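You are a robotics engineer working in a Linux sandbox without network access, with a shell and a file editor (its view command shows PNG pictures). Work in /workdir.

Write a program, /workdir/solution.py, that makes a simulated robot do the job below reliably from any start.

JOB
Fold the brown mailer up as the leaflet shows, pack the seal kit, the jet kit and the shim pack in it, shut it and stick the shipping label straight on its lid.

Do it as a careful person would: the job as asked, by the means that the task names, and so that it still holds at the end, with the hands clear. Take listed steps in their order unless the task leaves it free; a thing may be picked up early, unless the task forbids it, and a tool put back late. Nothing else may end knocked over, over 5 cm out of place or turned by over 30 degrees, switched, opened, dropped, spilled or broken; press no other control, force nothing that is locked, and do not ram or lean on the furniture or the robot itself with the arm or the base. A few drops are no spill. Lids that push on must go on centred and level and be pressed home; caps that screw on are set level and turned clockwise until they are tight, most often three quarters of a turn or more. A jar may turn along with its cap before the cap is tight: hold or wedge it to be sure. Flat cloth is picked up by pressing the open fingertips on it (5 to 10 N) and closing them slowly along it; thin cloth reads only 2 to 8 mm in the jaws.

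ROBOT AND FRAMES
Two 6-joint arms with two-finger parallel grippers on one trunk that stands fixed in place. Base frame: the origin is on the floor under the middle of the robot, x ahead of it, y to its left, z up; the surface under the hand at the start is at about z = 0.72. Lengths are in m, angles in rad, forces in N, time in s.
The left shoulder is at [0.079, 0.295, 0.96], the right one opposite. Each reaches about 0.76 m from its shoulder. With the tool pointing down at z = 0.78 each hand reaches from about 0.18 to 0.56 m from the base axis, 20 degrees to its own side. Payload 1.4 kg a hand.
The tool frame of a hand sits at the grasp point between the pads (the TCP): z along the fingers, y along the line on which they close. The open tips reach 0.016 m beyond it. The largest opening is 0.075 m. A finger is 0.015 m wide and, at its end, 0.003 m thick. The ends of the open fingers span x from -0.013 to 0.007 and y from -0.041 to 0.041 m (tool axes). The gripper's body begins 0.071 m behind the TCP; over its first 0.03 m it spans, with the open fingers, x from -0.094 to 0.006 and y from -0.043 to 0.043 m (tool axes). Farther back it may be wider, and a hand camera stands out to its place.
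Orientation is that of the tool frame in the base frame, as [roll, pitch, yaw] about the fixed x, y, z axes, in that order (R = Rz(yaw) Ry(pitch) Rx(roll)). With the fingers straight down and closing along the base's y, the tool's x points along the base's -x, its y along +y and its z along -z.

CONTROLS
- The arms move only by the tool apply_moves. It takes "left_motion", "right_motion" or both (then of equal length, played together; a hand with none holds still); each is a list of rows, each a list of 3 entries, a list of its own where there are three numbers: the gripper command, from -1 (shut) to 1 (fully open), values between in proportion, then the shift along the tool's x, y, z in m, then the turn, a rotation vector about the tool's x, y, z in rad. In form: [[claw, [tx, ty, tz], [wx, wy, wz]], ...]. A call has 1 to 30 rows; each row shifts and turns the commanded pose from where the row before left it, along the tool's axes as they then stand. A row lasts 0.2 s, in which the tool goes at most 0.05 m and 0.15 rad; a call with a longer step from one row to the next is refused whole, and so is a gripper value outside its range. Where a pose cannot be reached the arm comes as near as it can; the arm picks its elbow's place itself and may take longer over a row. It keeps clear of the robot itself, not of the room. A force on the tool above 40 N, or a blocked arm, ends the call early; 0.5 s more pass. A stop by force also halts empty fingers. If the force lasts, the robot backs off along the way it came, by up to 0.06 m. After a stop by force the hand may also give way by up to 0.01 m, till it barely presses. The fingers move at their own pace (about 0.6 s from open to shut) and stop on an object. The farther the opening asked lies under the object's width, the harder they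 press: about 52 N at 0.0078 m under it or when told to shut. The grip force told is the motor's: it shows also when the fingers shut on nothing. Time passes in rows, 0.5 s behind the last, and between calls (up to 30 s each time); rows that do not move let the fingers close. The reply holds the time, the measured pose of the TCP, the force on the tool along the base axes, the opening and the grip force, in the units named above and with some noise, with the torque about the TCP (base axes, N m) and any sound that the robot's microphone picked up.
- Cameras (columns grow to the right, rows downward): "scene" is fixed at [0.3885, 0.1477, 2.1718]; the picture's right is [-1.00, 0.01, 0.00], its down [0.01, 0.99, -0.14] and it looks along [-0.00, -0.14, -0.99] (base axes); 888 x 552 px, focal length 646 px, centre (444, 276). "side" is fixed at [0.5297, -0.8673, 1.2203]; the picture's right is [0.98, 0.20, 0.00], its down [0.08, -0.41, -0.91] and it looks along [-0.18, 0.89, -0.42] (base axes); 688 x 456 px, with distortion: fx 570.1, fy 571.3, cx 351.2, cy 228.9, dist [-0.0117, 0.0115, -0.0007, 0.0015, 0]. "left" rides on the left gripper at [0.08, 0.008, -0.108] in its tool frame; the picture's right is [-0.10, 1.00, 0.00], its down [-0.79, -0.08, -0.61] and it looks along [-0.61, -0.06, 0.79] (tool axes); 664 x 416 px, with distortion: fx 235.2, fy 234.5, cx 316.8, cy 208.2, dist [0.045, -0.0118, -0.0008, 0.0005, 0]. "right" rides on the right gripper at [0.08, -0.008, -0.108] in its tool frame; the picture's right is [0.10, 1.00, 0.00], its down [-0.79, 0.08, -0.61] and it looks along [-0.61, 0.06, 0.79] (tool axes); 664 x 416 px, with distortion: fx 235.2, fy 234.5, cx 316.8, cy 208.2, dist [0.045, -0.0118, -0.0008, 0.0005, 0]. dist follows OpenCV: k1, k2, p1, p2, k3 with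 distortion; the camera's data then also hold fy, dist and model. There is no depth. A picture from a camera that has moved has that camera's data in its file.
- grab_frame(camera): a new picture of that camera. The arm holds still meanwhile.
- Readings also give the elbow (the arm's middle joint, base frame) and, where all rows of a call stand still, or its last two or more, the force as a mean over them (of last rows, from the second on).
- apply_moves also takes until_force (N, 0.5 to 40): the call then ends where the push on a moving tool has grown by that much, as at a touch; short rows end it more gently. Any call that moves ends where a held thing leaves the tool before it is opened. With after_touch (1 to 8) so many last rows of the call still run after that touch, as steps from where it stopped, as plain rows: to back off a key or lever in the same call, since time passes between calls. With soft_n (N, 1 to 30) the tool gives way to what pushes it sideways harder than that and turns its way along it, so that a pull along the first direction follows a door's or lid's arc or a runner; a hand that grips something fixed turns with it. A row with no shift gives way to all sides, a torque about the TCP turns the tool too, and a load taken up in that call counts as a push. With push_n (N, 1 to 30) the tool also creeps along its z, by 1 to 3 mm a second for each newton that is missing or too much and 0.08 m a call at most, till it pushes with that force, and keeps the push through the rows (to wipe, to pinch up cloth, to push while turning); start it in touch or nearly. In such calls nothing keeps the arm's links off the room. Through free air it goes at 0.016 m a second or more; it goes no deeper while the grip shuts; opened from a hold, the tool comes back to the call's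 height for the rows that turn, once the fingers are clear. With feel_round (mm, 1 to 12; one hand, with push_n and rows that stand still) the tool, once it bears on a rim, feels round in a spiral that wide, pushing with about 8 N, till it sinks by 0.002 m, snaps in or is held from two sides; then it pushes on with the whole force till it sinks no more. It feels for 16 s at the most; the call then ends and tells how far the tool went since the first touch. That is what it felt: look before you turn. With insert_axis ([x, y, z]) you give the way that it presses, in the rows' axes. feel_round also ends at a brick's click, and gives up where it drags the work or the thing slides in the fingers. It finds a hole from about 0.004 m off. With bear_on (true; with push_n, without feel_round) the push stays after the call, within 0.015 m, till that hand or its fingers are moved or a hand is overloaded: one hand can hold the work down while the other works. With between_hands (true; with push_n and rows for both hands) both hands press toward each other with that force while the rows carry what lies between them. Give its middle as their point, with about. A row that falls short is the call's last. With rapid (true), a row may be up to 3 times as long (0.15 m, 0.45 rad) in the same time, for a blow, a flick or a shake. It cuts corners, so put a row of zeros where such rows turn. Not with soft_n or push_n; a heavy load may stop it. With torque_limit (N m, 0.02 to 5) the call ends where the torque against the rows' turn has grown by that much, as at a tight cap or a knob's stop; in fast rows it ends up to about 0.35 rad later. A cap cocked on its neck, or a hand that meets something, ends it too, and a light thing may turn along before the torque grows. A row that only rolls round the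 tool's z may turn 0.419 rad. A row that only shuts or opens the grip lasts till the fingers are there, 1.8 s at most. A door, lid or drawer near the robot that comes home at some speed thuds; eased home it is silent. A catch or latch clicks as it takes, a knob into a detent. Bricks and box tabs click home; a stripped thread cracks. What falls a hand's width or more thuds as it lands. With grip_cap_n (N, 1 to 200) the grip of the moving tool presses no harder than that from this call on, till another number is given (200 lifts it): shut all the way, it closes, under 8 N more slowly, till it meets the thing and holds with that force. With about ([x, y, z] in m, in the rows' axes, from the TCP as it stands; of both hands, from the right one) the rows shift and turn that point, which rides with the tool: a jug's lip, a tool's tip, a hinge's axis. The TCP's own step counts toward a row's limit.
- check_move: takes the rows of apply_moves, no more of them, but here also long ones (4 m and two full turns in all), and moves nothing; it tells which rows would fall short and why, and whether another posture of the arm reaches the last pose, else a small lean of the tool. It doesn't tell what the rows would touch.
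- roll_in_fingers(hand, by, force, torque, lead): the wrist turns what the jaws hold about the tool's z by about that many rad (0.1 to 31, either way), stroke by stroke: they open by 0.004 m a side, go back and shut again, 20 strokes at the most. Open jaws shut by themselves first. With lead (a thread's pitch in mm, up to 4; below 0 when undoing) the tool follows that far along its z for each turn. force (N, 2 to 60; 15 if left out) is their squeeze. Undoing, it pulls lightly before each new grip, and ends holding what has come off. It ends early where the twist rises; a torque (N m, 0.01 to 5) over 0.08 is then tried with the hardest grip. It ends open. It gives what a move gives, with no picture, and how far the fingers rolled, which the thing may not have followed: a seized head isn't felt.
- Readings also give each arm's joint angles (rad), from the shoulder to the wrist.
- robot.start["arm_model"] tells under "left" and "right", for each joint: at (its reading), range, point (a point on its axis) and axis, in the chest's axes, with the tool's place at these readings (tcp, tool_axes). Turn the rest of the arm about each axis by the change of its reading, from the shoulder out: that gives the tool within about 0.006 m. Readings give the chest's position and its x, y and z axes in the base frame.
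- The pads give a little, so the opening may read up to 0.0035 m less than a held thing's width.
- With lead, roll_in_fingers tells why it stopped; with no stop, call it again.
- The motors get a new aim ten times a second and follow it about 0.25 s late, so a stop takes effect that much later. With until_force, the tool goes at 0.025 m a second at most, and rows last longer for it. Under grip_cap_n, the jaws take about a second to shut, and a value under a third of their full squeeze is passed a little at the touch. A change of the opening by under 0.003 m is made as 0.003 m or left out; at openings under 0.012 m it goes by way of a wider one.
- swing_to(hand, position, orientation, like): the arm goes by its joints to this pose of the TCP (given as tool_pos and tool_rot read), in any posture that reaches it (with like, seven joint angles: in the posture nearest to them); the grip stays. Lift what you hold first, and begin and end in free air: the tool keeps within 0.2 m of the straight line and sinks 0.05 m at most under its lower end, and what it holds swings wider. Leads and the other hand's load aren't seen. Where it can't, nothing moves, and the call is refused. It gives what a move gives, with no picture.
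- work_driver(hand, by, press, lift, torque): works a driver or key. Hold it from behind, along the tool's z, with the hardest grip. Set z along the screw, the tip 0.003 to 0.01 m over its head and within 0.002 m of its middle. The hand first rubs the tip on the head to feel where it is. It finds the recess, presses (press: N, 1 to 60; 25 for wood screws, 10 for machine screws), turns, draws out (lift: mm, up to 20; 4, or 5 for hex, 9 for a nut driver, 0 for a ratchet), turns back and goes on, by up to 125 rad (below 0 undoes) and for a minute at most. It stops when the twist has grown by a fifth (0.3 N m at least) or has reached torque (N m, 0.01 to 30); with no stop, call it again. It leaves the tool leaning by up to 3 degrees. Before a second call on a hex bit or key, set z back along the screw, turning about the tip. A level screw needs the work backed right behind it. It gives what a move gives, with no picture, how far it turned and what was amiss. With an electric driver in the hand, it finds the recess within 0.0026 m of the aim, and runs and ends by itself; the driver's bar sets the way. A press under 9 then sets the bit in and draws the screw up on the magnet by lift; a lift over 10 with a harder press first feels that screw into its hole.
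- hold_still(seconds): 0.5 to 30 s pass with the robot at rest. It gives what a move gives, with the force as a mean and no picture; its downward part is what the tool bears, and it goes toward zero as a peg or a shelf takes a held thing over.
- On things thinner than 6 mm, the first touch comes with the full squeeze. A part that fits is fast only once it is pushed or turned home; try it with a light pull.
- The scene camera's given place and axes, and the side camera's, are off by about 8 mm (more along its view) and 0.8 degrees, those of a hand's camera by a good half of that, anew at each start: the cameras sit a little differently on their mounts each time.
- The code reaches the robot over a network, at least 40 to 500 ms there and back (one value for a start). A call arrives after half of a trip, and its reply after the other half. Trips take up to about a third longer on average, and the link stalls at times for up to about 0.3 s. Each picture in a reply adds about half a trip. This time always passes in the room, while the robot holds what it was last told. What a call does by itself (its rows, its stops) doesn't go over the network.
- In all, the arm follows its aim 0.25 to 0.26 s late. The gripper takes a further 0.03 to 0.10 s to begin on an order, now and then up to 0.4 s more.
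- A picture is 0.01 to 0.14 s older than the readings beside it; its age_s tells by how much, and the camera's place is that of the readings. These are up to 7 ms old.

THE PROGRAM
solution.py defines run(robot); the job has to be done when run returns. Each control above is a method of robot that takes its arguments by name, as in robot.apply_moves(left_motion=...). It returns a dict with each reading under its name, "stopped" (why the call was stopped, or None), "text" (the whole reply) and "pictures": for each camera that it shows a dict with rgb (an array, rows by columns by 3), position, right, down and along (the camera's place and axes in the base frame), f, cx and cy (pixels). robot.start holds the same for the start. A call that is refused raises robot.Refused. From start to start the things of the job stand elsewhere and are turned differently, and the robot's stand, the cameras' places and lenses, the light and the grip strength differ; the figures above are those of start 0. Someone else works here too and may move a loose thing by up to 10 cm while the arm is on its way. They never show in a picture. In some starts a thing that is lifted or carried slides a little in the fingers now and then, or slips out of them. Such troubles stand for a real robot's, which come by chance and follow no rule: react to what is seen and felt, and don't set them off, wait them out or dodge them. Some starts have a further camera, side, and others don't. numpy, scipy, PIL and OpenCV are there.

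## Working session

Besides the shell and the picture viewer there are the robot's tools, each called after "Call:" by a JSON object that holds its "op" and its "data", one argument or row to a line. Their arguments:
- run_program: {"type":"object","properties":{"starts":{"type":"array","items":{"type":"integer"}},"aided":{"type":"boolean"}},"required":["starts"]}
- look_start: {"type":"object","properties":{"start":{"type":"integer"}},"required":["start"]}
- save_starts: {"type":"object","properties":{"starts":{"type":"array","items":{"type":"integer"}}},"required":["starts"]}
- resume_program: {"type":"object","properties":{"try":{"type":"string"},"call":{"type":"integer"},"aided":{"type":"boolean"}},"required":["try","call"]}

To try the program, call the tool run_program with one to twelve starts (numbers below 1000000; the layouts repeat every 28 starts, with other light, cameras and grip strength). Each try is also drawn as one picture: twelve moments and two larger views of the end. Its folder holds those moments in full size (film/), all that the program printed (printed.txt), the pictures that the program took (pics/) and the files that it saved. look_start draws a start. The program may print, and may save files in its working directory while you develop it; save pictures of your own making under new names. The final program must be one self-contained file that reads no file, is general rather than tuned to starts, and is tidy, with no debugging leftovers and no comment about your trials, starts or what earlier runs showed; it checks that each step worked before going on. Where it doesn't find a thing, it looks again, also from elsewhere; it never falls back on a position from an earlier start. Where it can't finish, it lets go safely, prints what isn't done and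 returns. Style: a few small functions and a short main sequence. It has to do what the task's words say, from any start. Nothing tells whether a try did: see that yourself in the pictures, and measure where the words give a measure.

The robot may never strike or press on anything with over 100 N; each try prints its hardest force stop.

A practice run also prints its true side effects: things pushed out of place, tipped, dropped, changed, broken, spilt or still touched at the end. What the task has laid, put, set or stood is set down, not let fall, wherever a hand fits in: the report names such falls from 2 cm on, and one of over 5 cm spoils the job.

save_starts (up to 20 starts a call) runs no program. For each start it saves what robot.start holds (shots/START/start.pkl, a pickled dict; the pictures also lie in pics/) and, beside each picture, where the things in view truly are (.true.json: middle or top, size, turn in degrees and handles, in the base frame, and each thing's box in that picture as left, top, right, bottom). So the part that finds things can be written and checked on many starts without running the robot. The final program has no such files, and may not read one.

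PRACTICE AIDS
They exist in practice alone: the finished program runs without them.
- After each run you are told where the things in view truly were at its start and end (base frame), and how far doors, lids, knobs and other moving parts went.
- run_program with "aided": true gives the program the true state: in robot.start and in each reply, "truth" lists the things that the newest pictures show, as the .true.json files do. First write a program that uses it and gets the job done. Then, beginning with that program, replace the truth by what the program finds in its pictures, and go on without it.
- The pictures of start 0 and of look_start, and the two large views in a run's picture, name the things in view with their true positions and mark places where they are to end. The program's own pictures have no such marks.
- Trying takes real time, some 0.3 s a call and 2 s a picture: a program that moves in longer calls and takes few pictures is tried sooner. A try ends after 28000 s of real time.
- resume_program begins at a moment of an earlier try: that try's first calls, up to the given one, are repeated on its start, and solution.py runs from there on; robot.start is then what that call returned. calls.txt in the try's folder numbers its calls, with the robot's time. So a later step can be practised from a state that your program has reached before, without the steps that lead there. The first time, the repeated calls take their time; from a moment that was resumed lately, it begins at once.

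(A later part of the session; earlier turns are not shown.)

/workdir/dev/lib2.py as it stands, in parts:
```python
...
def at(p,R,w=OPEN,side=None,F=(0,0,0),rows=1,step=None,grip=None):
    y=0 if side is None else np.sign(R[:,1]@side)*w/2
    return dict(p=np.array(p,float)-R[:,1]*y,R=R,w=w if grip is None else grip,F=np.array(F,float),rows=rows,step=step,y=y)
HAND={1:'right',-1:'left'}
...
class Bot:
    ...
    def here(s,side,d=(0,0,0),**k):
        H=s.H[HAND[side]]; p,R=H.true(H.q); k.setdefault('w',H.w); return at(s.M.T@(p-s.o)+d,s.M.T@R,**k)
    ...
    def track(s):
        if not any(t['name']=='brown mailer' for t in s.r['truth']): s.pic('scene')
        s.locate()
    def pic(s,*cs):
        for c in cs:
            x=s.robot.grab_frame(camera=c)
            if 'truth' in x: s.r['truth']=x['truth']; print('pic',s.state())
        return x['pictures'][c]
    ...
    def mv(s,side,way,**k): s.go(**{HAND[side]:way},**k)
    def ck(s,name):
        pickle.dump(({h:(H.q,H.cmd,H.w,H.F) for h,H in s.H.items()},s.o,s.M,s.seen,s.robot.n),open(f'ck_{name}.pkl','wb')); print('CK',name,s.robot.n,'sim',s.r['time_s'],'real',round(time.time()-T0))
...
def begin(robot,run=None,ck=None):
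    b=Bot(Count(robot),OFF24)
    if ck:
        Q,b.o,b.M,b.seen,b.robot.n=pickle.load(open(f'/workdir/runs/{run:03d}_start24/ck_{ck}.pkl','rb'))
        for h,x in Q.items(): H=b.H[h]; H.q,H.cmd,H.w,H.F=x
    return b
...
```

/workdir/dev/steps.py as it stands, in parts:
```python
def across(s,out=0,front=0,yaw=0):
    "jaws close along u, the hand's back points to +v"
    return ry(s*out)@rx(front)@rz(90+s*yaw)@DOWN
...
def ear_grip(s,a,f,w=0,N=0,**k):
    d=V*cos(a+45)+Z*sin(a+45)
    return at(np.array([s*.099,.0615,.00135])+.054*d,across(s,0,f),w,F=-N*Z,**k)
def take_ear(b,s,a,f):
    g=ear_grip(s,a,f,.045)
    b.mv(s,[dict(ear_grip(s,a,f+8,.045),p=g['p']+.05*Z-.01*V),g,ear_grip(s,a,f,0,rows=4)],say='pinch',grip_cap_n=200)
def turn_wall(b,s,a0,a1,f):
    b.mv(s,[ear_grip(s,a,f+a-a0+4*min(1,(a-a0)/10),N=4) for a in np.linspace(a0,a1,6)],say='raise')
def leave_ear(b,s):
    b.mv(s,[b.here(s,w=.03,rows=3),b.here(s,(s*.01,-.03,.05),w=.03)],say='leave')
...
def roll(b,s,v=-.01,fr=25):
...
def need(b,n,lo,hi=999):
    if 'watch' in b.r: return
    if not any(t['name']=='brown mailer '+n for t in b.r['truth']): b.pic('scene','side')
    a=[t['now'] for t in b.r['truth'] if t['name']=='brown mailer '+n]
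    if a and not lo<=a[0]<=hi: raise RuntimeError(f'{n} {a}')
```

```bash
cd /workdir; cat dev/lib2.py
```

```text
import numpy as np, cv2, pickle, time
from scipy.spatial.transform import Rotation as Rot
T0=time.time()
np.set_printoptions(linewidth=200,suppress=True,precision=4)
TABLE=0.72; TIP=0.016; OPEN=.075
KP=np.array([80,80,80,10,10,10.])
U,V,Z=np.eye(3)
def rotv(v):
    v=np.asarray(v,float); a=np.linalg.norm(v)
    if a<1e-12: return np.eye(3)
    k=v/a; K=np.array([[0,-k[2],k[1]],[k[2],0,-k[0]],[-k[1],k[0],0]])
    return np.eye(3)+np.sin(a)*K+(1-np.cos(a))*K@K
def logr(R): return Rot.from_matrix(R).as_rotvec()
def rx(d): return rotv([np.radians(d),0,0])
def ry(d): return rotv([0,np.radians(d),0])
def rz(d): return rotv([0,0,np.radians(d)])
def sin(d): return np.sin(np.radians(d))
def cos(d): return np.cos(np.radians(d))
DOWN=np.diag([-1.,1,-1])
def at(p,R,w=OPEN,side=None,F=(0,0,0),rows=1,step=None,grip=None):
    y=0 if side is None else np.sign(R[:,1]@side)*w/2
    return dict(p=np.array(p,float)-R[:,1]*y,R=R,w=w if grip is None else grip,F=np.array(F,float),rows=rows,step=step,y=y)
HAND={1:'right',-1:'left'}
K6=[0,1,3,4,5,6]
class Hand:
    def __init__(s,start,h,off):
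        m=start['arm_model'][h]; c=np.array(start['chest position']); s.name=h
        s.at=np.array(m['at'])[K6]; s.rng=np.array(m['range'])[K6]; s.pt=np.array(m['point'])[K6]+c; s.ax=np.array(m['axis'])[K6]
        s.ax/=np.linalg.norm(s.ax,axis=1)[:,None]
        s.tcp=np.array(m['tcp'])+c; s.R=np.array(m['tool_axes']).T; s.R=Rot.from_matrix(s.R).as_matrix(); s.off=np.radians(off)
        s.q=np.array(start[h+'_joint angles'])[K6]; s.cmd=s.q; s.w=OPEN; s.F=np.zeros(3)
    def fk(s,q):
        R=np.eye(3); t=np.zeros(3); P=[];A=[]
        for i in range(6):
            P.append(R@s.pt[i]+t); A.append(R@s.ax[i])
            Ri=rotv(s.ax[i]*(q[i]-s.at[i])); t=t+R@(s.pt[i]-Ri@s.pt[i]); R=R@Ri
        return R@s.tcp+t,R@s.R,np.array(P),np.array(A)
    def true(s,q):
        p,R,_,_=s.fk(q+s.off); return p+R[:,2]*TIP,R
    def ik(s,p,R,q):
        p=p-R[:,2]*TIP; q=np.array(q)
        for _ in range(60):
            p0,R0,P,A=s.fk(q+s.off); e=np.r_[p-p0,0.3*logr(R@R0.T)]
            if np.linalg.norm(e)<2e-5: break
            J=np.vstack([np.cross(A,p0-P).T,0.3*A.T])
            d=J.T@np.linalg.solve(J@J.T+1e-4*np.eye(6),e); d*=min(1,0.4/np.abs(d).max())
            q=np.clip(q+d,s.rng[:,0]+.03,s.rng[:,1]-.03)
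        return q,np.linalg.norm(e)
    def load(s,q,F,y=0):
        p,R,P,A=s.fk(q+s.off); return q+np.cross(A,p+R@[0,y,TIP]-P)@F/KP
    def plan(s,way,step,turn=.13):
        q=s.q; p,R=s.true(q); out=[]; F=s.F; c0=s.cmd; y=getattr(s,'y',0)
        for w in way:
            p1,R1,F1=w['p'],w['R'],w['F']
            v=logr(R.T@R1); n=int(np.ceil(max(w['rows'],np.linalg.norm(p1-p)/(w['step'] or step),np.linalg.norm(v)/turn,np.linalg.norm((F1-F)*[1,1,.4])/4)))
            for i in range(1,n+1):
                q,e=s.ik(p+(p1-p)*i/n,R@rotv(v*i/n),q)
                if e>1e-3: raise RuntimeError(f'{s.name} cannot reach {p+(p1-p)*i/n} {e} {q}')
                f=F+(F1-F)*i/n; c=s.load(q,f,y+(w['y']-y)*i/n); (a,A),(b,B)=s.fk(c0)[:2],s.fk(c)[:2]
                m=int(max(np.linalg.norm(b-a)/.046,np.linalg.norm(logr(A.T@B))/.14))+1
                out+=[(q,c0+(c-c0)*j/m,w['w'],f) for j in range(1,m+1)]; c0=c
            p,R,F=p1,R1,F1; y=s.y=w['y']
        return out
    def rows(s,plan):
        out=[]; p,R=s.fk(s.cmd)[:2]
        for q,c,w,f in plan:
            p1,R1=s.fk(c)[:2]; out.append([float(w/.0375-1),(R.T@(p1-p)).tolist(),logr(R.T@R1).tolist()]); p,R=p1,R1
        s.q,s.cmd,s.w,s.F=plan[-1]
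        return out
SHORT={'front wall':'F','back wall':'B','lid':'LID','lid tuck':'TK'}
class Bot:
    def __init__(s,robot,off):
        s.robot=robot; s.r=robot.start; s.seen={}
        st=pickle.load(open('/workdir/shots/24/start.pkl','rb'))
        s.H={h:Hand(st,h,off[h]) for h in('left','right')}
        if any(t['name']=='brown mailer' for t in s.r.get('truth',[])): s.locate()
    def locate(s):
        t=[t for t in s.r['truth'] if t['name']=='brown mailer'][0]
        s.o=np.array([*t['centre'][:2],TABLE]); s.M=rz(t['yaw'])
    def W(s,w): return dict(w,p=s.o+s.M@w['p'],R=s.M@w['R'],F=s.M@w['F'])
    def tip(s,h):
        p,R=s.H[h].true(np.array(s.r[h+'_joint angles'])[K6]); return s.M.T@(p-s.o)
    def here(s,side,d=(0,0,0),**k):
        H=s.H[HAND[side]]; p,R=H.true(H.q); k.setdefault('w',H.w); return at(s.M.T@(p-s.o)+d,s.M.T@R,**k)
    def go(s,step=.035,world=False,say='',**ways):
        opts={k:ways.pop(k) for k in list(ways) if k not in('left','right')}
        plans={h:s.H[h].plan([w if world else s.W(w) for w in way],step) for h,way in ways.items()}
        n=max(map(len,plans.values()))
        plans={h:[p[min(i,len(p)-1)] for i in range(n)] for h,p in plans.items()}
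        if 'watch' in s.r: s.r['watch'](s,plans,say)
        for i in range(0,n,30):
            rows={h+'_motion':s.H[h].rows(p[i:i+30]) for h,p in plans.items()}
            t=s.robot.check_move(**rows)['text']
            if 'short' in t: raise RuntimeError(say+t)
            s.r=s.robot.apply_moves(**rows,**opts)
            if s.r['stopped']: 
                print('STOP',s.r['stopped'])
                for h,H in s.H.items(): H.q=H.cmd=np.array(s.r[h+'_joint angles'])[K6]; H.F=np.zeros(3)
                if not opts.get('until_force'): raise RuntimeError('stop')
                break
            if s.sound(): print(s.sound())
        if say=='': return
        t=[t for t in s.r.get('truth',[]) if t['name']=='brown mailer']
        print(say,end=' ')
        for h in ways:
            c=s.M.T@(s.H[h].true(s.H[h].q)[0]-s.o); t=s.tip(h); f=lambda x:','.join(f'{a:.0f}' for a in x)
            print(h[0],f(t*1000),'e',f((t-c)*1000),'F',f(s.M.T@s.r[h+'_force']),f"w{s.r[h+'_grip_width']*1000:.0f}",end=' ')
        print(s.state())
    def sound(s):
        return ' '.join(l for l in s.r['text'].split('\n') if any(k in l for k in('sound','hear','click','short','thud','left the')))
    def state(s):
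        o=[]
        for t in s.r.get('truth',[]):
            n=t['name']
            if n=='brown mailer':
                d=s.M.T@(np.array(t['centre'])-s.o)*1000; y=(t['yaw']-np.degrees(np.arctan2(s.M[1,0],s.M[0,0]))+180)%360-180
                o.append(f"M{d[0]:.0f},{d[1]:.0f},{d[2]:.0f}/{y:.0f}/{t['tilt']}")
            elif 'now' in t:
                n=n[13:]; n=SHORT.get(n,''.join(w[0] for w in n.split()))
                if abs(t['now']-s.seen.get(n,0))>1.4: o.append(n+f"={t['now']:.0f}"); s.seen[n]=t['now']
        return ' '.join(o)
    def track(s):
        if not any(t['name']=='brown mailer' for t in s.r['truth']): s.pic('scene')
        s.locate()
    def pic(s,*cs):
        for c in cs:
            x=s.robot.grab_frame(camera=c)
            if 'truth' in x: s.r['truth']=x['truth']; print('pic',s.state())
        return x['pictures'][c]
    def wait(s,t):
        s.r=s.robot.hold_still(seconds=t); print('wait',s.state())
    def ang(s,n): return [t['now'] for t in s.r['truth'] if t['name']=='brown mailer '+n][0]
    def mv(s,side,way,**k): s.go(**{HAND[side]:way},**k)
    def ck(s,name):
        pickle.dump(({h:(H.q,H.cmd,H.w,H.F) for h,H in s.H.items()},s.o,s.M,s.seen,s.robot.n),open(f'ck_{name}.pkl','wb')); print('CK',name,s.robot.n,'sim',s.r['time_s'],'real',round(time.time()-T0))
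class Count:
    def __init__(s,robot,n=0): s.r=robot; s.n=n; s.start=robot.start
    def __getattr__(s,k):
        def f(**a): s.n+=1; return getattr(s.r,k)(**a)
        return f
def begin(robot,run=None,ck=None):
    b=Bot(Count(robot),OFF24)
    if ck:
        Q,b.o,b.M,b.seen,b.robot.n=pickle.load(open(f'/workdir/runs/{run:03d}_start24/ck_{ck}.pkl','rb'))
        for h,x in Q.items(): H=b.H[h]; H.q,H.cmd,H.w,H.F=x
    return b
OFF24={'right':[-.19,.87,-.45,2.09,2.52,3.08],'left':[-.47,.16,.56,.23,.88,5.01]}
```

```bash
cd /workdir; cat dev/steps.py; cat dev/mk; echo ------; tail -60 solution.py
```

```text
def across(s,out=0,front=0,yaw=0):
    "jaws close along u, the hand's back points to +v"
    return ry(s*out)@rx(front)@rz(90+s*yaw)@DOWN
def along(s,out=0,front=0,yaw=0):
    "jaws close along v, the hand's back points to the middle"
    return rx(front)@ry(s*out)@rz(90+s*(90-yaw))@DOWN
def hold(b,s,u=.088,v=.07,w=OPEN,lean=27,N=20,z=.10):
    R=along(s,lean); H=b.H[HAND[s]]
    b.mv(s,[b.here(s,rows=1),b.here(s,(0,0,.02))]*bool(H.F.any())+[at((s*u,v,z),R,w),at((s*u,v,.018),R,w),at((s*u,v,.003),R,w,step=.01),at((s*u,v,.003),R,w,F=(0,0,-N))],say='hold')
def lift(b,s,hinge,out,r,Rf,top=38,press=19,cap=12,z0=.10,say=''):
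    hinge=np.array(hinge,float); out=np.array(out,float); back=max(r+.008-OPEN,-.009)
    P=lambda d,z,l,**k:at(hinge+out*d+Z*z,Rf(l),OPEN,out,**k)
    d=back+OPEN; way=[P(d,z0,6),P(d,.012,6),P(d,-.001,6,F=-3*Z,step=.008)]
    if r>.065: back=r-OPEN; way+=[P(r,-.001,6,F=-2*Z-6*out,rows=3),P(r,-.001,6,F=-2*Z-6*out)]
    w=r-back; Q=lambda w,l,**k:at(hinge+out*back+Z*.0027,Rf(l),w,-out,**k)
    C=lambda w,**k:dict(Q(w,2,**k),y=Q(w,2)['y']*.3)
    b.mv(s,way+[C(OPEN,F=-1.1*press*Z-2*out*(r>.065),rows=2)],say=say+' press')
    b.mv(s,[C(w,F=-1.1*press*Z,grip=0,rows=5)],say='shut',grip_cap_n=cap)
    b.mv(s,[Q(w,-4,F=-press*Z,grip=0),Q(w,-top,F=-press*Z*.8,grip=0),Q(w,-top,F=-press*Z*.8,grip=0,rows=2)],say='turn',grip_cap_n=cap)
    b.mv(s,[Q(w,-top,F=-8*Z,grip=OPEN,rows=2),Q(w,-top,grip=OPEN),b.here(s,(0,0,.015),w=OPEN),P(r+.012,.06,5)],say='off',grip_cap_n=200)
def flatten(b,s,hinge,out,r,Rf,N,lean=10,hold=2):
    hinge=np.array(hinge,float); out=np.array(out,float); q=r-.022
    P=lambda d,z,l,w=OPEN,**k:at(hinge+out*d+Z*z,Rf(l),w,out,**k)
    T=lambda a:N*(Z*cos(a)-out*sin(a))
    A=lambda a,l,w=.038,k=1,**o:P(q*cos(a)+.00135*sin(a),.00135+q*sin(a)-.00135*cos(a),l,w,F=k*T(a),**o)
    b.mv(s,[P(r+.008,.03,25),P(r+.006,.005,30),P(r-.016,.006,30,step=.012,F=.5*T(60)),P(r*cos(40)-.013,r*sin(40)-.018,30,step=.012,F=.8*T(50)),A(60,25,.05,step=.012),A(85,15,step=.015,rows=2)],say='shovel')
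    b.mv(s,[A(a,lean) for a in(100,115,130)],say='flat')
    b.mv(s,[A(a,lean) for a in(145,160)]+[A(178,lean,k=1.8,rows=2),A(178,lean,k=1.8,rows=hold)],say='flat')
    b.mv(s,[A(165,lean,k=.5,rows=2),A(140,lean,k=.3),P(-q*.6,.10,lean,.038)],say='off')
def inner(b,s): lift(b,s,(s*.181,0,0),s*U,.0695,lambda l:across(s,l),38,say="inner")
def ear_lift(b,s):
    lift(b,s,(s*.1,.09,0),s*U,.058,lambda l:across(s,l,max(0,-l)*.4),40,16,8,say='ear')
def ear_flat(b,s):
    flatten(b,s,(s*.1,.09,0),s*U,.058,lambda l:across(s,l,max(0,l-5)*.8),3.2)
def front(b,s,u):
    lift(b,s,(u,-.0615,0),-V,.071,lambda l:along(s,max(0,-l)*.45,l),38,z0=.06,say='front')
    flatten(b,s,(u,-.0615,0),-V,.071,lambda l:along(s,8+max(0,l-15)*.7,l*.8),6.5,20)
def ear_grip(s,a,f,w=0,N=0,**k):
    d=V*cos(a+45)+Z*sin(a+45)
    return at(np.array([s*.099,.0615,.00135])+.054*d,across(s,0,f),w,F=-N*Z,**k)
def take_ear(b,s,a,f):
    g=ear_grip(s,a,f,.045)
    b.mv(s,[dict(ear_grip(s,a,f+8,.045),p=g['p']+.05*Z-.01*V),g,ear_grip(s,a,f,0,rows=4)],say='pinch',grip_cap_n=200)
def turn_wall(b,s,a0,a1,f):
    b.mv(s,[ear_grip(s,a,f+a-a0+4*min(1,(a-a0)/10),N=4) for a in np.linspace(a0,a1,6)],say='raise')
def leave_ear(b,s):
    b.mv(s,[b.here(s,w=.03,rows=3),b.here(s,(s*.01,-.03,.05),w=.03)],say='leave')
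def front_ear(b,s,r=.044,z=.011):
    def A(a,yaw,lean,z=z,gap=.005,**k):
        d=s*U*cos(a)+V*sin(a); n=s*U*sin(a)-V*cos(a)
        R=rotv(np.cross(Z,n)*np.radians(lean))@across(s,0,0,-yaw)
        return at(np.array([s*.1,-.0615,z])+d*r+n*gap,R,0,**k)
    b.mv(s,[A(0,62,18,.10,.022),A(0,62,18,z,.018),A(0,62,18),A(25,55,18),A(50,40,18),A(75,18,18),A(100,0,18)],step=.02,say='fear')
    b.mv(s,[A(125,-15,16),A(150,-20,12),A(165,-20,10),A(178,-20,8,F=-2*V,rows=2),A(178,-20,8,F=-2*V,rows=2)],step=.02,say='flat')
    b.mv(s,[A(160,-20,8,rows=2),A(140,-20,8),A(140,-20,8,.10)],say='off')
def side_point(s,al,ph,r,v=0):
    be=np.interp(ph,[0,55,140,180],[0,14,95,90]); th=al+ph
    x=.0708*cos(al)+.0067*cos(al+be)+r*cos(th)+.00135*sin(th); z=.00135+.0708*sin(al)+.0067*sin(al+be)+r*sin(th)-.00135*cos(th)
    return np.array([s*(.1035+x),v,z])
def roll(b,s,v=-.01,fr=25):
    R=lambda l:across(s,l,fr); I=-s*U
    X=lambda x,z:np.array([s*(.1035+x),v,z])
    C=lambda al,ph,l,w,r=.038:at(side_point(s,al,ph,r,v)+s*U*.003*np.clip((180-al-ph)/60,0,1),R(l),w,I,step=.014,F=3*(Z*cos(al+ph)+I*sin(al+ph)))
    b.mv(s,[at(X(.16,.1),R(25),0),at(X(.155,.008),R(42),0),at(X(.135,.007),R(42),0,step=.015),at(X(.118,.018),R(42),0,step=.01,F=1.5*Z+2*I),at(X(.10,.03),R(40),0,step=.012,F=2*Z+2*I)],say='under')
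    for g in[[(15,52,36,0),(25,50,34,0)],[(35,50,30,0),(50,50,25,0)],[(65,52,20,0),(78,56,15,.03)],[(88,64,10,.06,.04),(90,85,8,OPEN,.044)],[(90,105,6,OPEN,.045),(90,120,4,OPEN,.048),(90,135,0,.065,.05)]]:
        b.mv(s,[C(*a) for a in g],say=str(g[-1][:2]))
    b.mv(s,[at((s*.1005,v,.03),R(0),.02,rows=5)],say='in')
    b.mv(s,[at((s*.1005,v,.03),R(0),0,rows=5)],say='shut')
def need(b,n,lo,hi=999):
    if 'watch' in b.r: return
    if not any(t['name']=='brown mailer '+n for t in b.r['truth']): b.pic('scene','side')
    a=[t['now'] for t in b.r['truth'] if t['name']=='brown mailer '+n]
    if a and not lo<=a[0]<=hi: raise RuntimeError(f'{n} {a}')
#!/bin/bash
# usage: dev/mk <<'E' (run function) E
cd /workdir; cat > dev/main.py; cat dev/lib2.py dev/steps.py dev/main.py > solution.py; python3 dev/mock.py 24; rm -f ck_*
------
    T=lambda a:N*(Z*cos(a)-out*sin(a))
    A=lambda a,l,w=.038,k=1,**o:P(q*cos(a)+.00135*sin(a),.00135+q*sin(a)-.00135*cos(a),l,w,F=k*T(a),**o)
    b.mv(s,[P(r+.008,.03,25),P(r+.006,.005,30),P(r-.016,.006,30,step=.012,F=.5*T(60)),P(r*cos(40)-.013,r*sin(40)-.018,30,step=.012,F=.8*T(50)),A(60,25,.05,step=.012),A(85,15,step=.015,rows=2)],say='shovel')
    b.mv(s,[A(a,lean) for a in(100,115,130)],say='flat')
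    b.mv(s,[A(a,lean) for a in(145,160)]+[A(178,lean,k=1.8,rows=2),A(178,lean,k=1.8,rows=hold)],say='flat')
    b.mv(s,[A(165,lean,k=.5,rows=2),A(140,lean,k=.3),P(-q*.6,.10,lean,.038)],say='off')
def inner(b,s): lift(b,s,(s*.181,0,0),s*U,.0695,lambda l:across(s,l),38,say="inner")
def ear_lift(b,s):
    lift(b,s,(s*.1,.09,0),s*U,.058,lambda l:across(s,l,max(0,-l)*.4),40,16,8,say='ear')
def ear_flat(b,s):
    flatten(b,s,(s*.1,.09,0),s*U,.058,lambda l:across(s,l,max(0,l-5)*.8),3.2)
def front(b,s,u):
    lift(b,s,(u,-.0615,0),-V,.071,lambda l:along(s,max(0,-l)*.45,l),38,z0=.06,say='front')
    flatten(b,s,(u,-.0615,0),-V,.071,lambda l:along(s,8+max(0,l-15)*.7,l*.8),6.5,20)
def ear_grip(s,a,f,w=0,N=0,**k):
    d=V*cos(a+45)+Z*sin(a+45)
    return at(np.array([s*.099,.0615,.00135])+.054*d,across(s,0,f),w,F=-N*Z,**k)
def take_ear(b,s,a,f):
    g=ear_grip(s,a,f,.045)
    b.mv(s,[dict(ear_grip(s,a,f+8,.045),p=g['p']+.05*Z-.01*V),g,ear_grip(s,a,f,0,rows=4)],say='pinch',grip_cap_n=200)
def turn_wall(b,s,a0,a1,f):
    b.mv(s,[ear_grip(s,a,f+a-a0+4*min(1,(a-a0)/10),N=4) for a in np.linspace(a0,a1,6)],say='raise')
def leave_ear(b,s):
    b.mv(s,[b.here(s,w=.03,rows=3),b.here(s,(s*.01,-.03,.05),w=.03)],say='leave')
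def front_ear(b,s,r=.044,z=.011):
    def A(a,yaw,lean,z=z,gap=.005,**k):
        d=s*U*cos(a)+V*sin(a); n=s*U*sin(a)-V*cos(a)
        R=rotv(np.cross(Z,n)*np.radians(lean))@across(s,0,0,-yaw)
        return at(np.array([s*.1,-.0615,z])+d*r+n*gap,R,0,**k)
    b.mv(s,[A(0,62,18,.10,.022),A(0,62,18,z,.018),A(0,62,18),A(25,55,18),A(50,40,18),A(75,18,18),A(100,0,18)],step=.02,say='fear')
    b.mv(s,[A(125,-15,16),A(150,-20,12),A(165,-20,10),A(178,-20,8,F=-2*V,rows=2),A(178,-20,8,F=-2*V,rows=2)],step=.02,say='flat')
    b.mv(s,[A(160,-20,8,rows=2),A(140,-20,8),A(140,-20,8,.10)],say='off')
def side_point(s,al,ph,r,v=0):
    be=np.interp(ph,[0,55,140,180],[0,14,95,90]); th=al+ph
    x=.0708*cos(al)+.0067*cos(al+be)+r*cos(th)+.00135*sin(th); z=.00135+.0708*sin(al)+.0067*sin(al+be)+r*sin(th)-.00135*cos(th)
    return np.array([s*(.1035+x),v,z])
def roll(b,s,v=-.01,fr=25):
    R=lambda l:across(s,l,fr); I=-s*U
    X=lambda x,z:np.array([s*(.1035+x),v,z])
    C=lambda al,ph,l,w,r=.038:at(side_point(s,al,ph,r,v)+s*U*.003*np.clip((180-al-ph)/60,0,1),R(l),w,I,step=.014,F=3*(Z*cos(al+ph)+I*sin(al+ph)))
    b.mv(s,[at(X(.16,.1),R(25),0),at(X(.155,.008),R(42),0),at(X(.135,.007),R(42),0,step=.015),at(X(.118,.018),R(42),0,step=.01,F=1.5*Z+2*I),at(X(.10,.03),R(40),0,step=.012,F=2*Z+2*I)],say='under')
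    for g in[[(15,52,36,0),(25,50,34,0)],[(35,50,30,0),(50,50,25,0)],[(65,52,20,0),(78,56,15,.03)],[(88,64,10,.06,.04),(90,85,8,OPEN,.044)],[(90,105,6,OPEN,.045),(90,120,4,OPEN,.048),(90,135,0,.065,.05)]]:
        b.mv(s,[C(*a) for a in g],say=str(g[-1][:2]))
    b.mv(s,[at((s*.1005,v,.03),R(0),.02,rows=5)],say='in')
    b.mv(s,[at((s*.1005,v,.03),R(0),0,rows=5)],say='shut')
def need(b,n,lo,hi=999):
    if 'watch' in b.r: return
    if not any(t['name']=='brown mailer '+n for t in b.r['truth']): b.pic('scene','side')
    a=[t['now'] for t in b.r['truth'] if t['name']=='brown mailer '+n]
    if a and not lo<=a[0]<=hi: raise RuntimeError(f'{n} {a}')
def run(robot):
    b=begin(robot,31,'c')
    hold(b,-1,.088,.05,z=.02)
    b.mv(1,[b.here(1,w=OPEN,rows=3)])
    inner(b,1); b.track(); b.ck('d')
    b.mv(-1,[b.here(-1,rows=3),b.here(-1,(0,0,.09)),at((-.13,.03,.12),across(-1,0,15),.045)],say='away')
    b.mv(1,[b.here(1,(0,0,.05))])
    take_ear(b,1,0,0); turn_wall(b,1,0,48,0); b.track()
    take_ear(b,-1,48,4); leave_ear(b,1); turn_wall(b,-1,48,90,4); b.pic('side'); b.track(); need(b,'back wall',84); b.ck('e')
    roll(b,1); b.pic('right','side'); b.ck('f')
```

Call:
{"op": "resume_program", "data": {
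  "try": "031_start24",
  "call": 38,
  "aided": true
}}

```text
start 24: the program ran to its end; ended at 114 s after 47 calls; force stops 0; side effects: none; picture: runs/033_start24/film.png
truly, at the start (base frame, m): brown mailer middle [0.377, -0.019, 0.721], turned -99.0 degrees; seal kit middle [0.435, 0.419, 0.74], turned -98.0 degrees; brown mailer inside top [0.381, -0.02, 0.723], turned -99.0 degrees; jet kit middle [0.593, 0.397, 0.74], turned -98.0 degrees; shim pack middle [0.514, 0.408, 0.74], turned -98.0 degrees; shipping label middle [0.529, -0.328, 0.795], turned -68.0 degrees; label feeder middle [0.564, -0.314, 0.757], turned -68.0 degrees; brown mailer right inner wall middle [0.344, -0.233, 0.721], turned to 0.0 degrees (shut 90.0, open 0.0); brown mailer right wall top middle [0.35, -0.195, 0.721], turned to 0.0 degrees (shut 90.0, open 0.0); brown mailer right outer wall middle [0.356, -0.157, 0.721], turned to 0.0 degrees (shut 90.0, open 0.0); brown mailer right back ear middle [0.452, -0.16, 0.721], turned to 0.0 degrees (shut 90.0, open 0.0); brown mailer right lid wing middle [0.55, -0.166, 0.721], turned to 0.0 degrees (shut 90.0, open 0.0); brown mailer right front ear middle [0.263, -0.131, 0.721], turned to -0.0 degrees (shut 90.0, open 0.0); parts order board middle [0.512, 0.398, 0.734], turned 172.0 degrees; brown mailer left inner wall middle [0.41, 0.194, 0.721], turned to 0.0 degrees (shut 90.0, open 0.0)
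truly, at the end (base frame, m): brown mailer middle [0.391, 0.137, 0.726], turned -101.0 degrees; seal kit middle [0.435, 0.419, 0.74], turned -98.0 degrees; brown mailer inside top [0.395, 0.136, 0.727], turned -101.0 degrees; jet kit middle [0.593, 0.397, 0.74], turned -98.0 degrees; shim pack middle [0.514, 0.408, 0.74], turned -98.0 degrees; shipping label middle [0.529, -0.328, 0.795], turned -68.0 degrees; brown mailer right inner wall middle [0.351, -0.075, 0.736], turned to 13.3 degrees (shut 90.0, open 0.0); brown mailer right wall top middle [0.358, -0.038, 0.727], turned to -0.1 degrees (shut 90.0, open 0.0); brown mailer right outer wall middle [0.365, 0.0, 0.726], turned to 1.1 degrees (shut 90.0, open 0.0); brown mailer back wall middle [0.486, 0.119, 0.728], turned to 14.5 degrees (shut 90.0, open 0.0); brown mailer right back ear middle [0.461, 0.021, 0.755], turned to 89.1 degrees (shut 90.0, open 0.0); brown mailer front wall middle [0.296, 0.155, 0.732], turned to -0.0 degrees (shut 90.0, open 0.0); brown mailer right front ear middle [0.273, 0.029, 0.732], turned to -0.1 degrees (shut 90.0, open 0.0); brown mailer left back ear middle [0.5, 0.226, 0.754], turned to 73.2 degrees (shut 90.0, open 0.0); brown mailer left outer wall middle [0.417, 0.273, 0.727], turned to 2.5 degrees (shut 90.0, open 0.0); brown mailer lid middle [0.578, 0.101, 0.745], turned to -0.7 degrees (shut 90.0, open 0.0)
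truly, parts that move: brown mailer right inner wall turns from 90 (shut) to 0 (open) degrees: 0 at the start, -0.3 to 36.4 on the way, 13.3 at the end; brown mailer right wall top turns from 90 (shut) to 0 (open) degrees: 0 at the start, -0.3 to 6.1 on the way, -0.1 at the end; brown mailer right outer wall turns from 90 (shut) to 0 (open) degrees: 0 at the start, 0 to 11.4 on the way, 1.1 at the end; brown mailer right back ear turns from 90 (shut) to 0 (open) degrees: 0 at the start, 0 to 172 on the way, 89.1 at the end; brown mailer right lid wing turns from 90 (shut) to 0 (open) degrees: 0 at the start, 0 to 0.1 on the way, 0.1 at the end; brown mailer right front ear turns from 90 (shut) to 0 (open) degrees: -0 at the start, -0.1 to -0 on the way, -0.1 at the end; brown mailer left inner wall turns from 90 (shut) to 0 (open) degrees: 0 at the start, 0 to 30.9 on the way, 30.5 at the end; brown mailer back wall turns from 90 (shut) to 0 (open) degrees: -0 at the start, -0 to 44.6 on the way, 14.5 at the end
hold l -92,46,-0 e -4,-4,-3 F -1,-3,20 w75 M-1,-0,2/1/0 lbe=68
inner press r 217,-0,-3 e 4,-0,-4 F 1,-1,19 w74 M-1,-0,2/1/0
shut r 218,-1,-3 e 5,-1,-4 F 3,-1,18 w74 M-1,-0,2/1/0
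turn r 211,-1,22 e 6,-1,-4 F 1,-0,10 w65 M-1,-0,2/1/0 riw=36 rwt=4
off r 225,-1,63 e 0,-1,-0 F -0,4,-1 w75 M-1,-0,2/1/0 riw=13 rwt=-0
CK d 50 sim 76.4 real 137
away l -131,30,119 e -1,0,-1 F -1,-0,-1 w45 M0,0,2/-1/0
pinch r 98,100,43 e -1,1,3 F -2,1,1 w2 M-8,-2,2/1/0 rbe=90
raise r 97,58,62 e -2,-1,6 F 2,-2,10 w2 M-8,-2,2/1/0 B=45
pinch l -117,54,73 e -18,-5,18 F -3,-2,8 w0 M-0,1,1/0/0
leave r 116,31,105 e -2,2,-0 F -2,2,-2 w30 M1,2,20/0/17 lbe=73 B=17
raise l -107,6,23 e -8,-17,-17 F 1,1,1 w0 M1,2,18/0/15
pic M1,1,18/0/15
pic M0,0,17/0/14
pic M0,0,17/0/14
CK e 67 sim 96.2 real 187
under r 196,-10,37 e -7,0,7 F 2,-0,-6 w0 M-44,-3,19/-1/14 riw=16 rwt=2 low=2 row=4
(25, 50) r 179,-12,77 e -8,-2,5 F 0,-4,0 w0 M-55,-6,23/-1/10 riw=19 rwt=4 low=6 row=7
(50, 50) r 142,-14,99 e -8,-4,0 F 1,2,-3 w0 M-79,-5,21/-1/9 riw=22 rwt=6 row=11 low=8
(78, 56) r 106,-17,100 e -3,-7,-2 F 1,-0,-1 w30 M-149,-4,6/-4/4 row=1 B=14 riw=13 rwt=-0 low=2
(90, 85) r 103,-21,69 e 11,-11,-8 F 2,-2,0 w75 M-149,-4,6/-4/4
(90, 135) r 116,-22,31 e 23,-12,-7 F 2,-2,1 w65 M-149,-4,6/-4/4
in r 100,-10,31 e -0,-0,1 F -1,0,-0 w20 M-149,-4,6/-4/4
shut r 100,-10,31 e -1,-0,1 F -1,-0,1 w0 M-149,-4,6/-4/4
pic M-149,-4,6/-4/4
pic M-149,-4,6/-4/4
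CK f 85 sim 113.3 real 228
```

View /workdir/runs/033_start24/film.png

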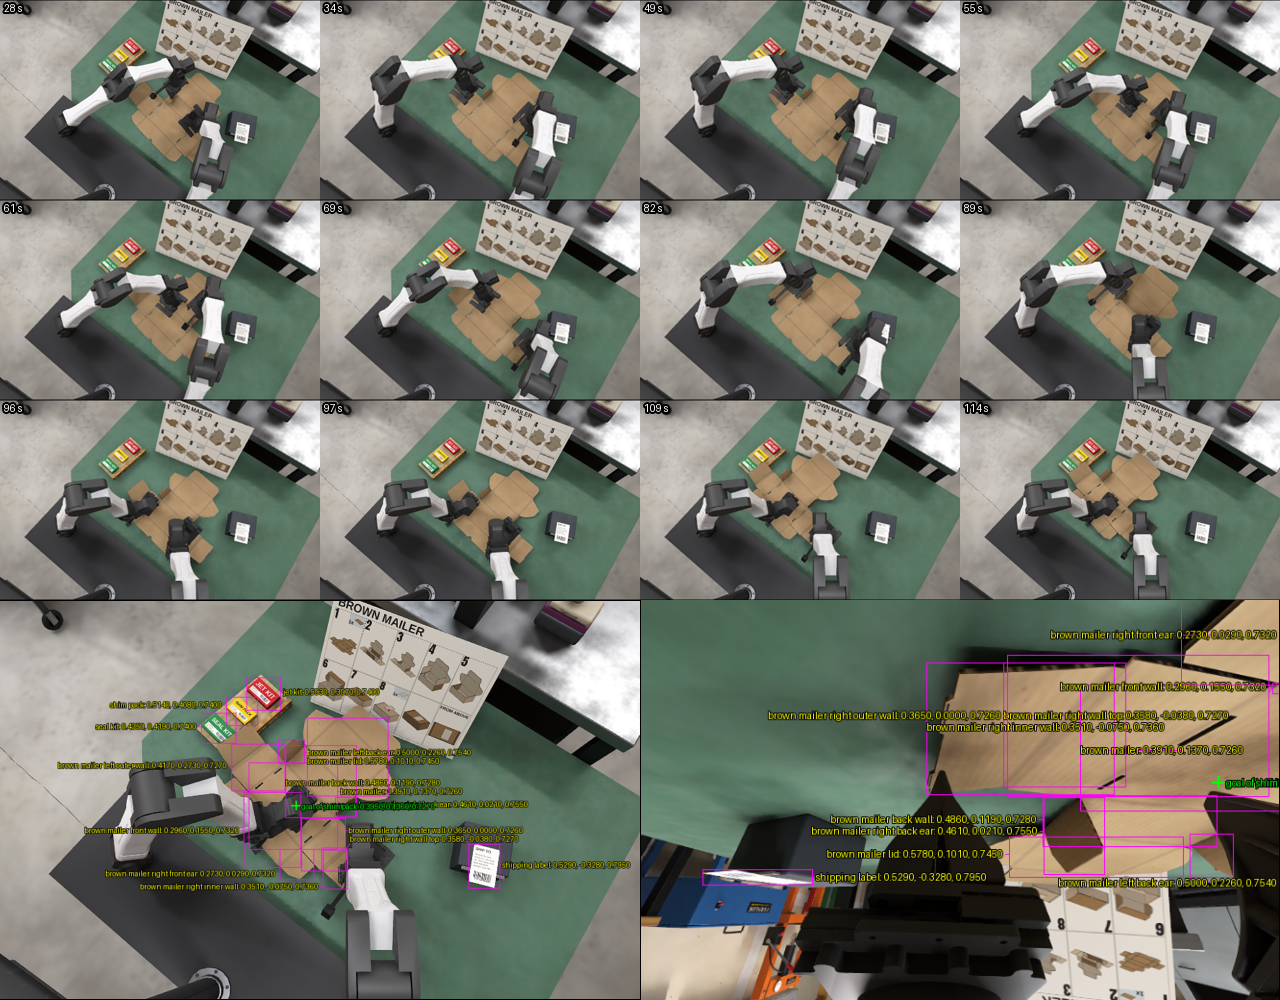

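```bash
cd /workdir
python3 - <<'E'
import re
s=open('dev/steps.py').read()
s=s.replace('''def take_ear(b,s,a,f):
    g=ear_grip(s,a,f,.045)
    b.mv(s,[dict(ear_grip(s,a,f+8,.045),p=g['p']+.05*Z-.01*V),g,ear_grip(s,a,f,0,rows=4)],say='pinch',grip_cap_n=200)''','''def take_ear(b,s,a,f,du=0):
    g=ear_grip(s,a,f,.06); g['p']=g['p']+s*du*U
    b.mv(s,[dict(ear_grip(s,a,f+8,.06),p=g['p']+.05*Z-.01*V),g,ear_grip(s,a,f,0,rows=4)],say='pinch',grip_cap_n=200)
    if 'watch' not in b.r and b.r[HAND[s]+'_grip_width']<.001: raise RuntimeError('missed')''')
open('dev/steps.py','w').write(s)
E
dev/mk <<'E'
def run(robot):
    b=begin(robot,33,'d')
    b.mv(-1,[b.here(-1,rows=3),b.here(-1,(0,0,.09)),at((-.13,.03,.12),across(-1,0,15),.06)],say='away')
    b.mv(1,[b.here(1,(0,0,.05))])
    take_ear(b,1,0,0); turn_wall(b,1,0,48,0); b.track()
    take_ear(b,-1,46,4,.012); leave_ear(b,1); turn_wall(b,-1,46,90,4); b.pic('side'); b.track(); need(b,'back wall',84); b.ck('e')
    roll(b,1); b.pic('right','side'); b.ck('f')
E
```

```text
under slab (30, 6, 7) of 15
mock time 37 calls 15
```

Call:
{"op": "resume_program", "data": {
  "try": "033_start24",
  "call": 50,
  "aided": true
}}

```text
start 24: the program ran to its end; ended at 113 s after 33 calls; force stops 0; side effects: post box left back ear is still touched; post box right inner is still touched; post box right dust is still touched; picture: runs/034_start24/film.png
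truly, at the start (base frame, m): brown mailer middle [0.377, -0.019, 0.721], turned -99.0 degrees; seal kit middle [0.435, 0.419, 0.74], turned -98.0 degrees; brown mailer inside top [0.381, -0.02, 0.723], turned -99.0 degrees; jet kit middle [0.593, 0.397, 0.74], turned -98.0 degrees; shim pack middle [0.514, 0.408, 0.74], turned -98.0 degrees; shipping label middle [0.529, -0.328, 0.795], turned -68.0 degrees; label feeder middle [0.564, -0.314, 0.757], turned -68.0 degrees; brown mailer right inner wall middle [0.344, -0.233, 0.721], turned to 0.0 degrees (shut 90.0, open 0.0); brown mailer right wall top middle [0.35, -0.195, 0.721], turned to 0.0 degrees (shut 90.0, open 0.0); brown mailer right outer wall middle [0.356, -0.157, 0.721], turned to 0.0 degrees (shut 90.0, open 0.0); brown mailer right back ear middle [0.452, -0.16, 0.721], turned to 0.0 degrees (shut 90.0, open 0.0); brown mailer right lid wing middle [0.55, -0.166, 0.721], turned to 0.0 degrees (shut 90.0, open 0.0); brown mailer right front ear middle [0.263, -0.131, 0.721], turned to -0.0 degrees (shut 90.0, open 0.0); parts order board middle [0.512, 0.398, 0.734], turned 172.0 degrees; brown mailer left inner wall middle [0.41, 0.194, 0.721], turned to 0.0 degrees (shut 90.0, open 0.0)
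truly, at the end (base frame, m): brown mailer middle [0.382, 0.02, 0.722], turned -101.0 degrees; seal kit middle [0.435, 0.419, 0.74], turned -98.0 degrees; brown mailer inside top [0.386, 0.019, 0.723], turned -101.0 degrees; jet kit middle [0.593, 0.397, 0.74], turned -98.0 degrees; shim pack middle [0.514, 0.408, 0.74], turned -98.0 degrees; shipping label middle [0.529, -0.328, 0.795], turned -68.0 degrees; brown mailer right inner wall middle [0.354, -0.122, 0.746], turned to 97.4 degrees (shut 90.0, open 0.0); brown mailer left back ear middle [0.433, 0.107, 0.755], turned to 100.8 degrees (shut 90.0, open 0.0); brown mailer right outer wall middle [0.355, -0.116, 0.724], turned to 4.7 degrees (shut 90.0, open 0.0); brown mailer right wall top middle [0.348, -0.152, 0.73], turned to 57.1 degrees (shut 90.0, open 0.0); brown mailer right back ear middle [0.395, -0.084, 0.755], turned to 90.2 degrees (shut 90.0, open 0.0); brown mailer left outer wall middle [0.409, 0.156, 0.722], turned to -0.0 degrees (shut 90.0, open 0.0); brown mailer left lid wing middle [0.463, 0.125, 0.853], turned to 0.0 degrees (shut 90.0, open 0.0); brown mailer right front ear middle [0.264, -0.087, 0.722], turned to 0.2 degrees (shut 90.0, open 0.0); brown mailer left wall top middle [0.416, 0.195, 0.722], turned to 2.0 degrees (shut 90.0, open 0.0); brown mailer back wall middle [0.441, 0.008, 0.757], turned to 91.6 degrees (shut 90.0, open 0.0)
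truly, parts that move: brown mailer right inner wall turns from 90 (shut) to 0 (open) degrees: 0 at the start, -0.3 to 106.9 on the way, 97.4 at the end; brown mailer right wall top turns from 90 (shut) to 0 (open) degrees: 0 at the start, -0.3 to 64.9 on the way, 57.1 at the end; brown mailer right outer wall turns from 90 (shut) to 0 (open) degrees: 0 at the start, 0 to 51.5 on the way, 4.7 at the end; brown mailer right back ear turns from 90 (shut) to 0 (open) degrees: 0 at the start, 0 to 93.3 on the way, 90.2 at the end; brown mailer right lid wing turns from 90 (shut) to 0 (open) degrees: 0 at the start, 0 to 0.6 on the way, 0.6 at the end; brown mailer right front ear turns from 90 (shut) to 0 (open) degrees: -0 at the start, -0 to 0.2 on the way, 0.2 at the end; brown mailer left inner wall turns from 90 (shut) to 0 (open) degrees: 0 at the start, 0 to 30.8 on the way, 30.5 at the end; brown mailer left back ear turns from 90 (shut) to 0 (open) degrees: 74.5 at the start, 67.5 to 106.9 on the way, 100.8 at the end
away l -131,31,119 e -0,1,-1 F 1,3,-0 w60 M0,0,2/-1/0
pinch r 98,100,42 e -1,0,2 F -1,3,0 w2 M-6,-2,2/1/0 rbe=90
raise r 97,55,61 e -2,-3,6 F 1,-3,12 w2 M-6,-2,2/2/0 B=49
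pinch l -102,60,58 e -3,-0,3 F -2,-2,1 w2 M-3,1,1/0/0 lbe=91
leave r 116,29,105 e -1,3,0 F -1,2,-2 w30 M-3,1,2/0/0
raise l -100,22,42 e -1,-1,2 F -1,-2,10 w2 M-2,3,1/-1/0 B=92
pic M-2,3,1/-1/0
CK e 65 sim 95.9 real 135
under r 200,-3,38 e -4,7,8 F 3,1,-2 w0 M-13,4,1/0/0 riw=35 lbe=94 rwt=13 row=8
(25, 50) r 181,-13,74 e -6,-3,3 F 4,1,1 w0 M-12,1,1/-2/0 riw=28 lbe=95 rwt=9 row=29
(50, 50) r 148,-11,99 e -2,-1,-0 F 3,-0,-1 w0 M-12,1,1/-2/0 riw=26 row=52
(78, 56) r 141,-30,90 e 32,-20,-12 F 11,-3,4 w29 M-35,-5,1/-7/0 riw=34 lbe=104 rwt=12 row=46
(90, 85) r 148,-29,78 e 55,-19,1 F 14,-7,17 w74 M-49,-3,1/-6/0 lbe=107 riw=50 rwt=25 row=33
(90, 135) r 131,-26,27 e 38,-16,-11 F 5,-3,2 w65 M-32,-5,1/-7/0 rwt=65 riw=107 lbe=103 row=10
in r 123,-21,26 e 23,-11,-4 F 4,-2,4 w20 M-30,-3,1/-5/0 riw=103 lbe=102 row=2 rwt=57
shut r 122,-17,27 e 22,-7,-3 F 3,-0,1 w0 M-30,-1,2/-4/0 riw=97 row=5
pic M-30,-1,2/-4/0
pic M-30,-1,2/-4/0
CK f 83 sim 112.9 real 228
```

```bash
cd /workdir; ls runs/034_start24 runs/034_start24/film runs/034_start24/pics | head -60; cat runs/034_start24/calls.txt | tail -22
```

```text
runs/034_start24:
calls.txt
ck_e.pkl
ck_f.pkl
film
film.png
pics
printed.txt
solution.py

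runs/034_start24/film:
00_59s.png
01_65s.png
02_71s.png
03_71s.png
04_76s.png
05_82s.png
06_89s.png
07_96s.png
08_102s.png
09_102s.png
10_109s.png
11_113s.png

runs/034_start24/pics:
084_side.json
084_side.png
103_right.json
103_right.png
104_side.json
104_side.png
62 92.9 s apply_moves
63 93.1 s check_move
64 95.9 s apply_moves
65 96.0 s grab_frame
66 96.3 s check_move
67 99.9 s apply_moves
68 100.1 s check_move
69 101.8 s apply_moves
70 102.0 s check_move
71 103.4 s apply_moves
72 103.6 s check_move
73 105.5 s apply_moves
74 105.7 s check_move
75 107.0 s apply_moves
76 107.1 s check_move
77 109.2 s apply_moves
78 109.3 s check_move
79 110.9 s apply_moves
80 111.1 s check_move
81 112.9 s apply_moves
82 113.1 s grab_frame
83 113.3 s grab_frame
```

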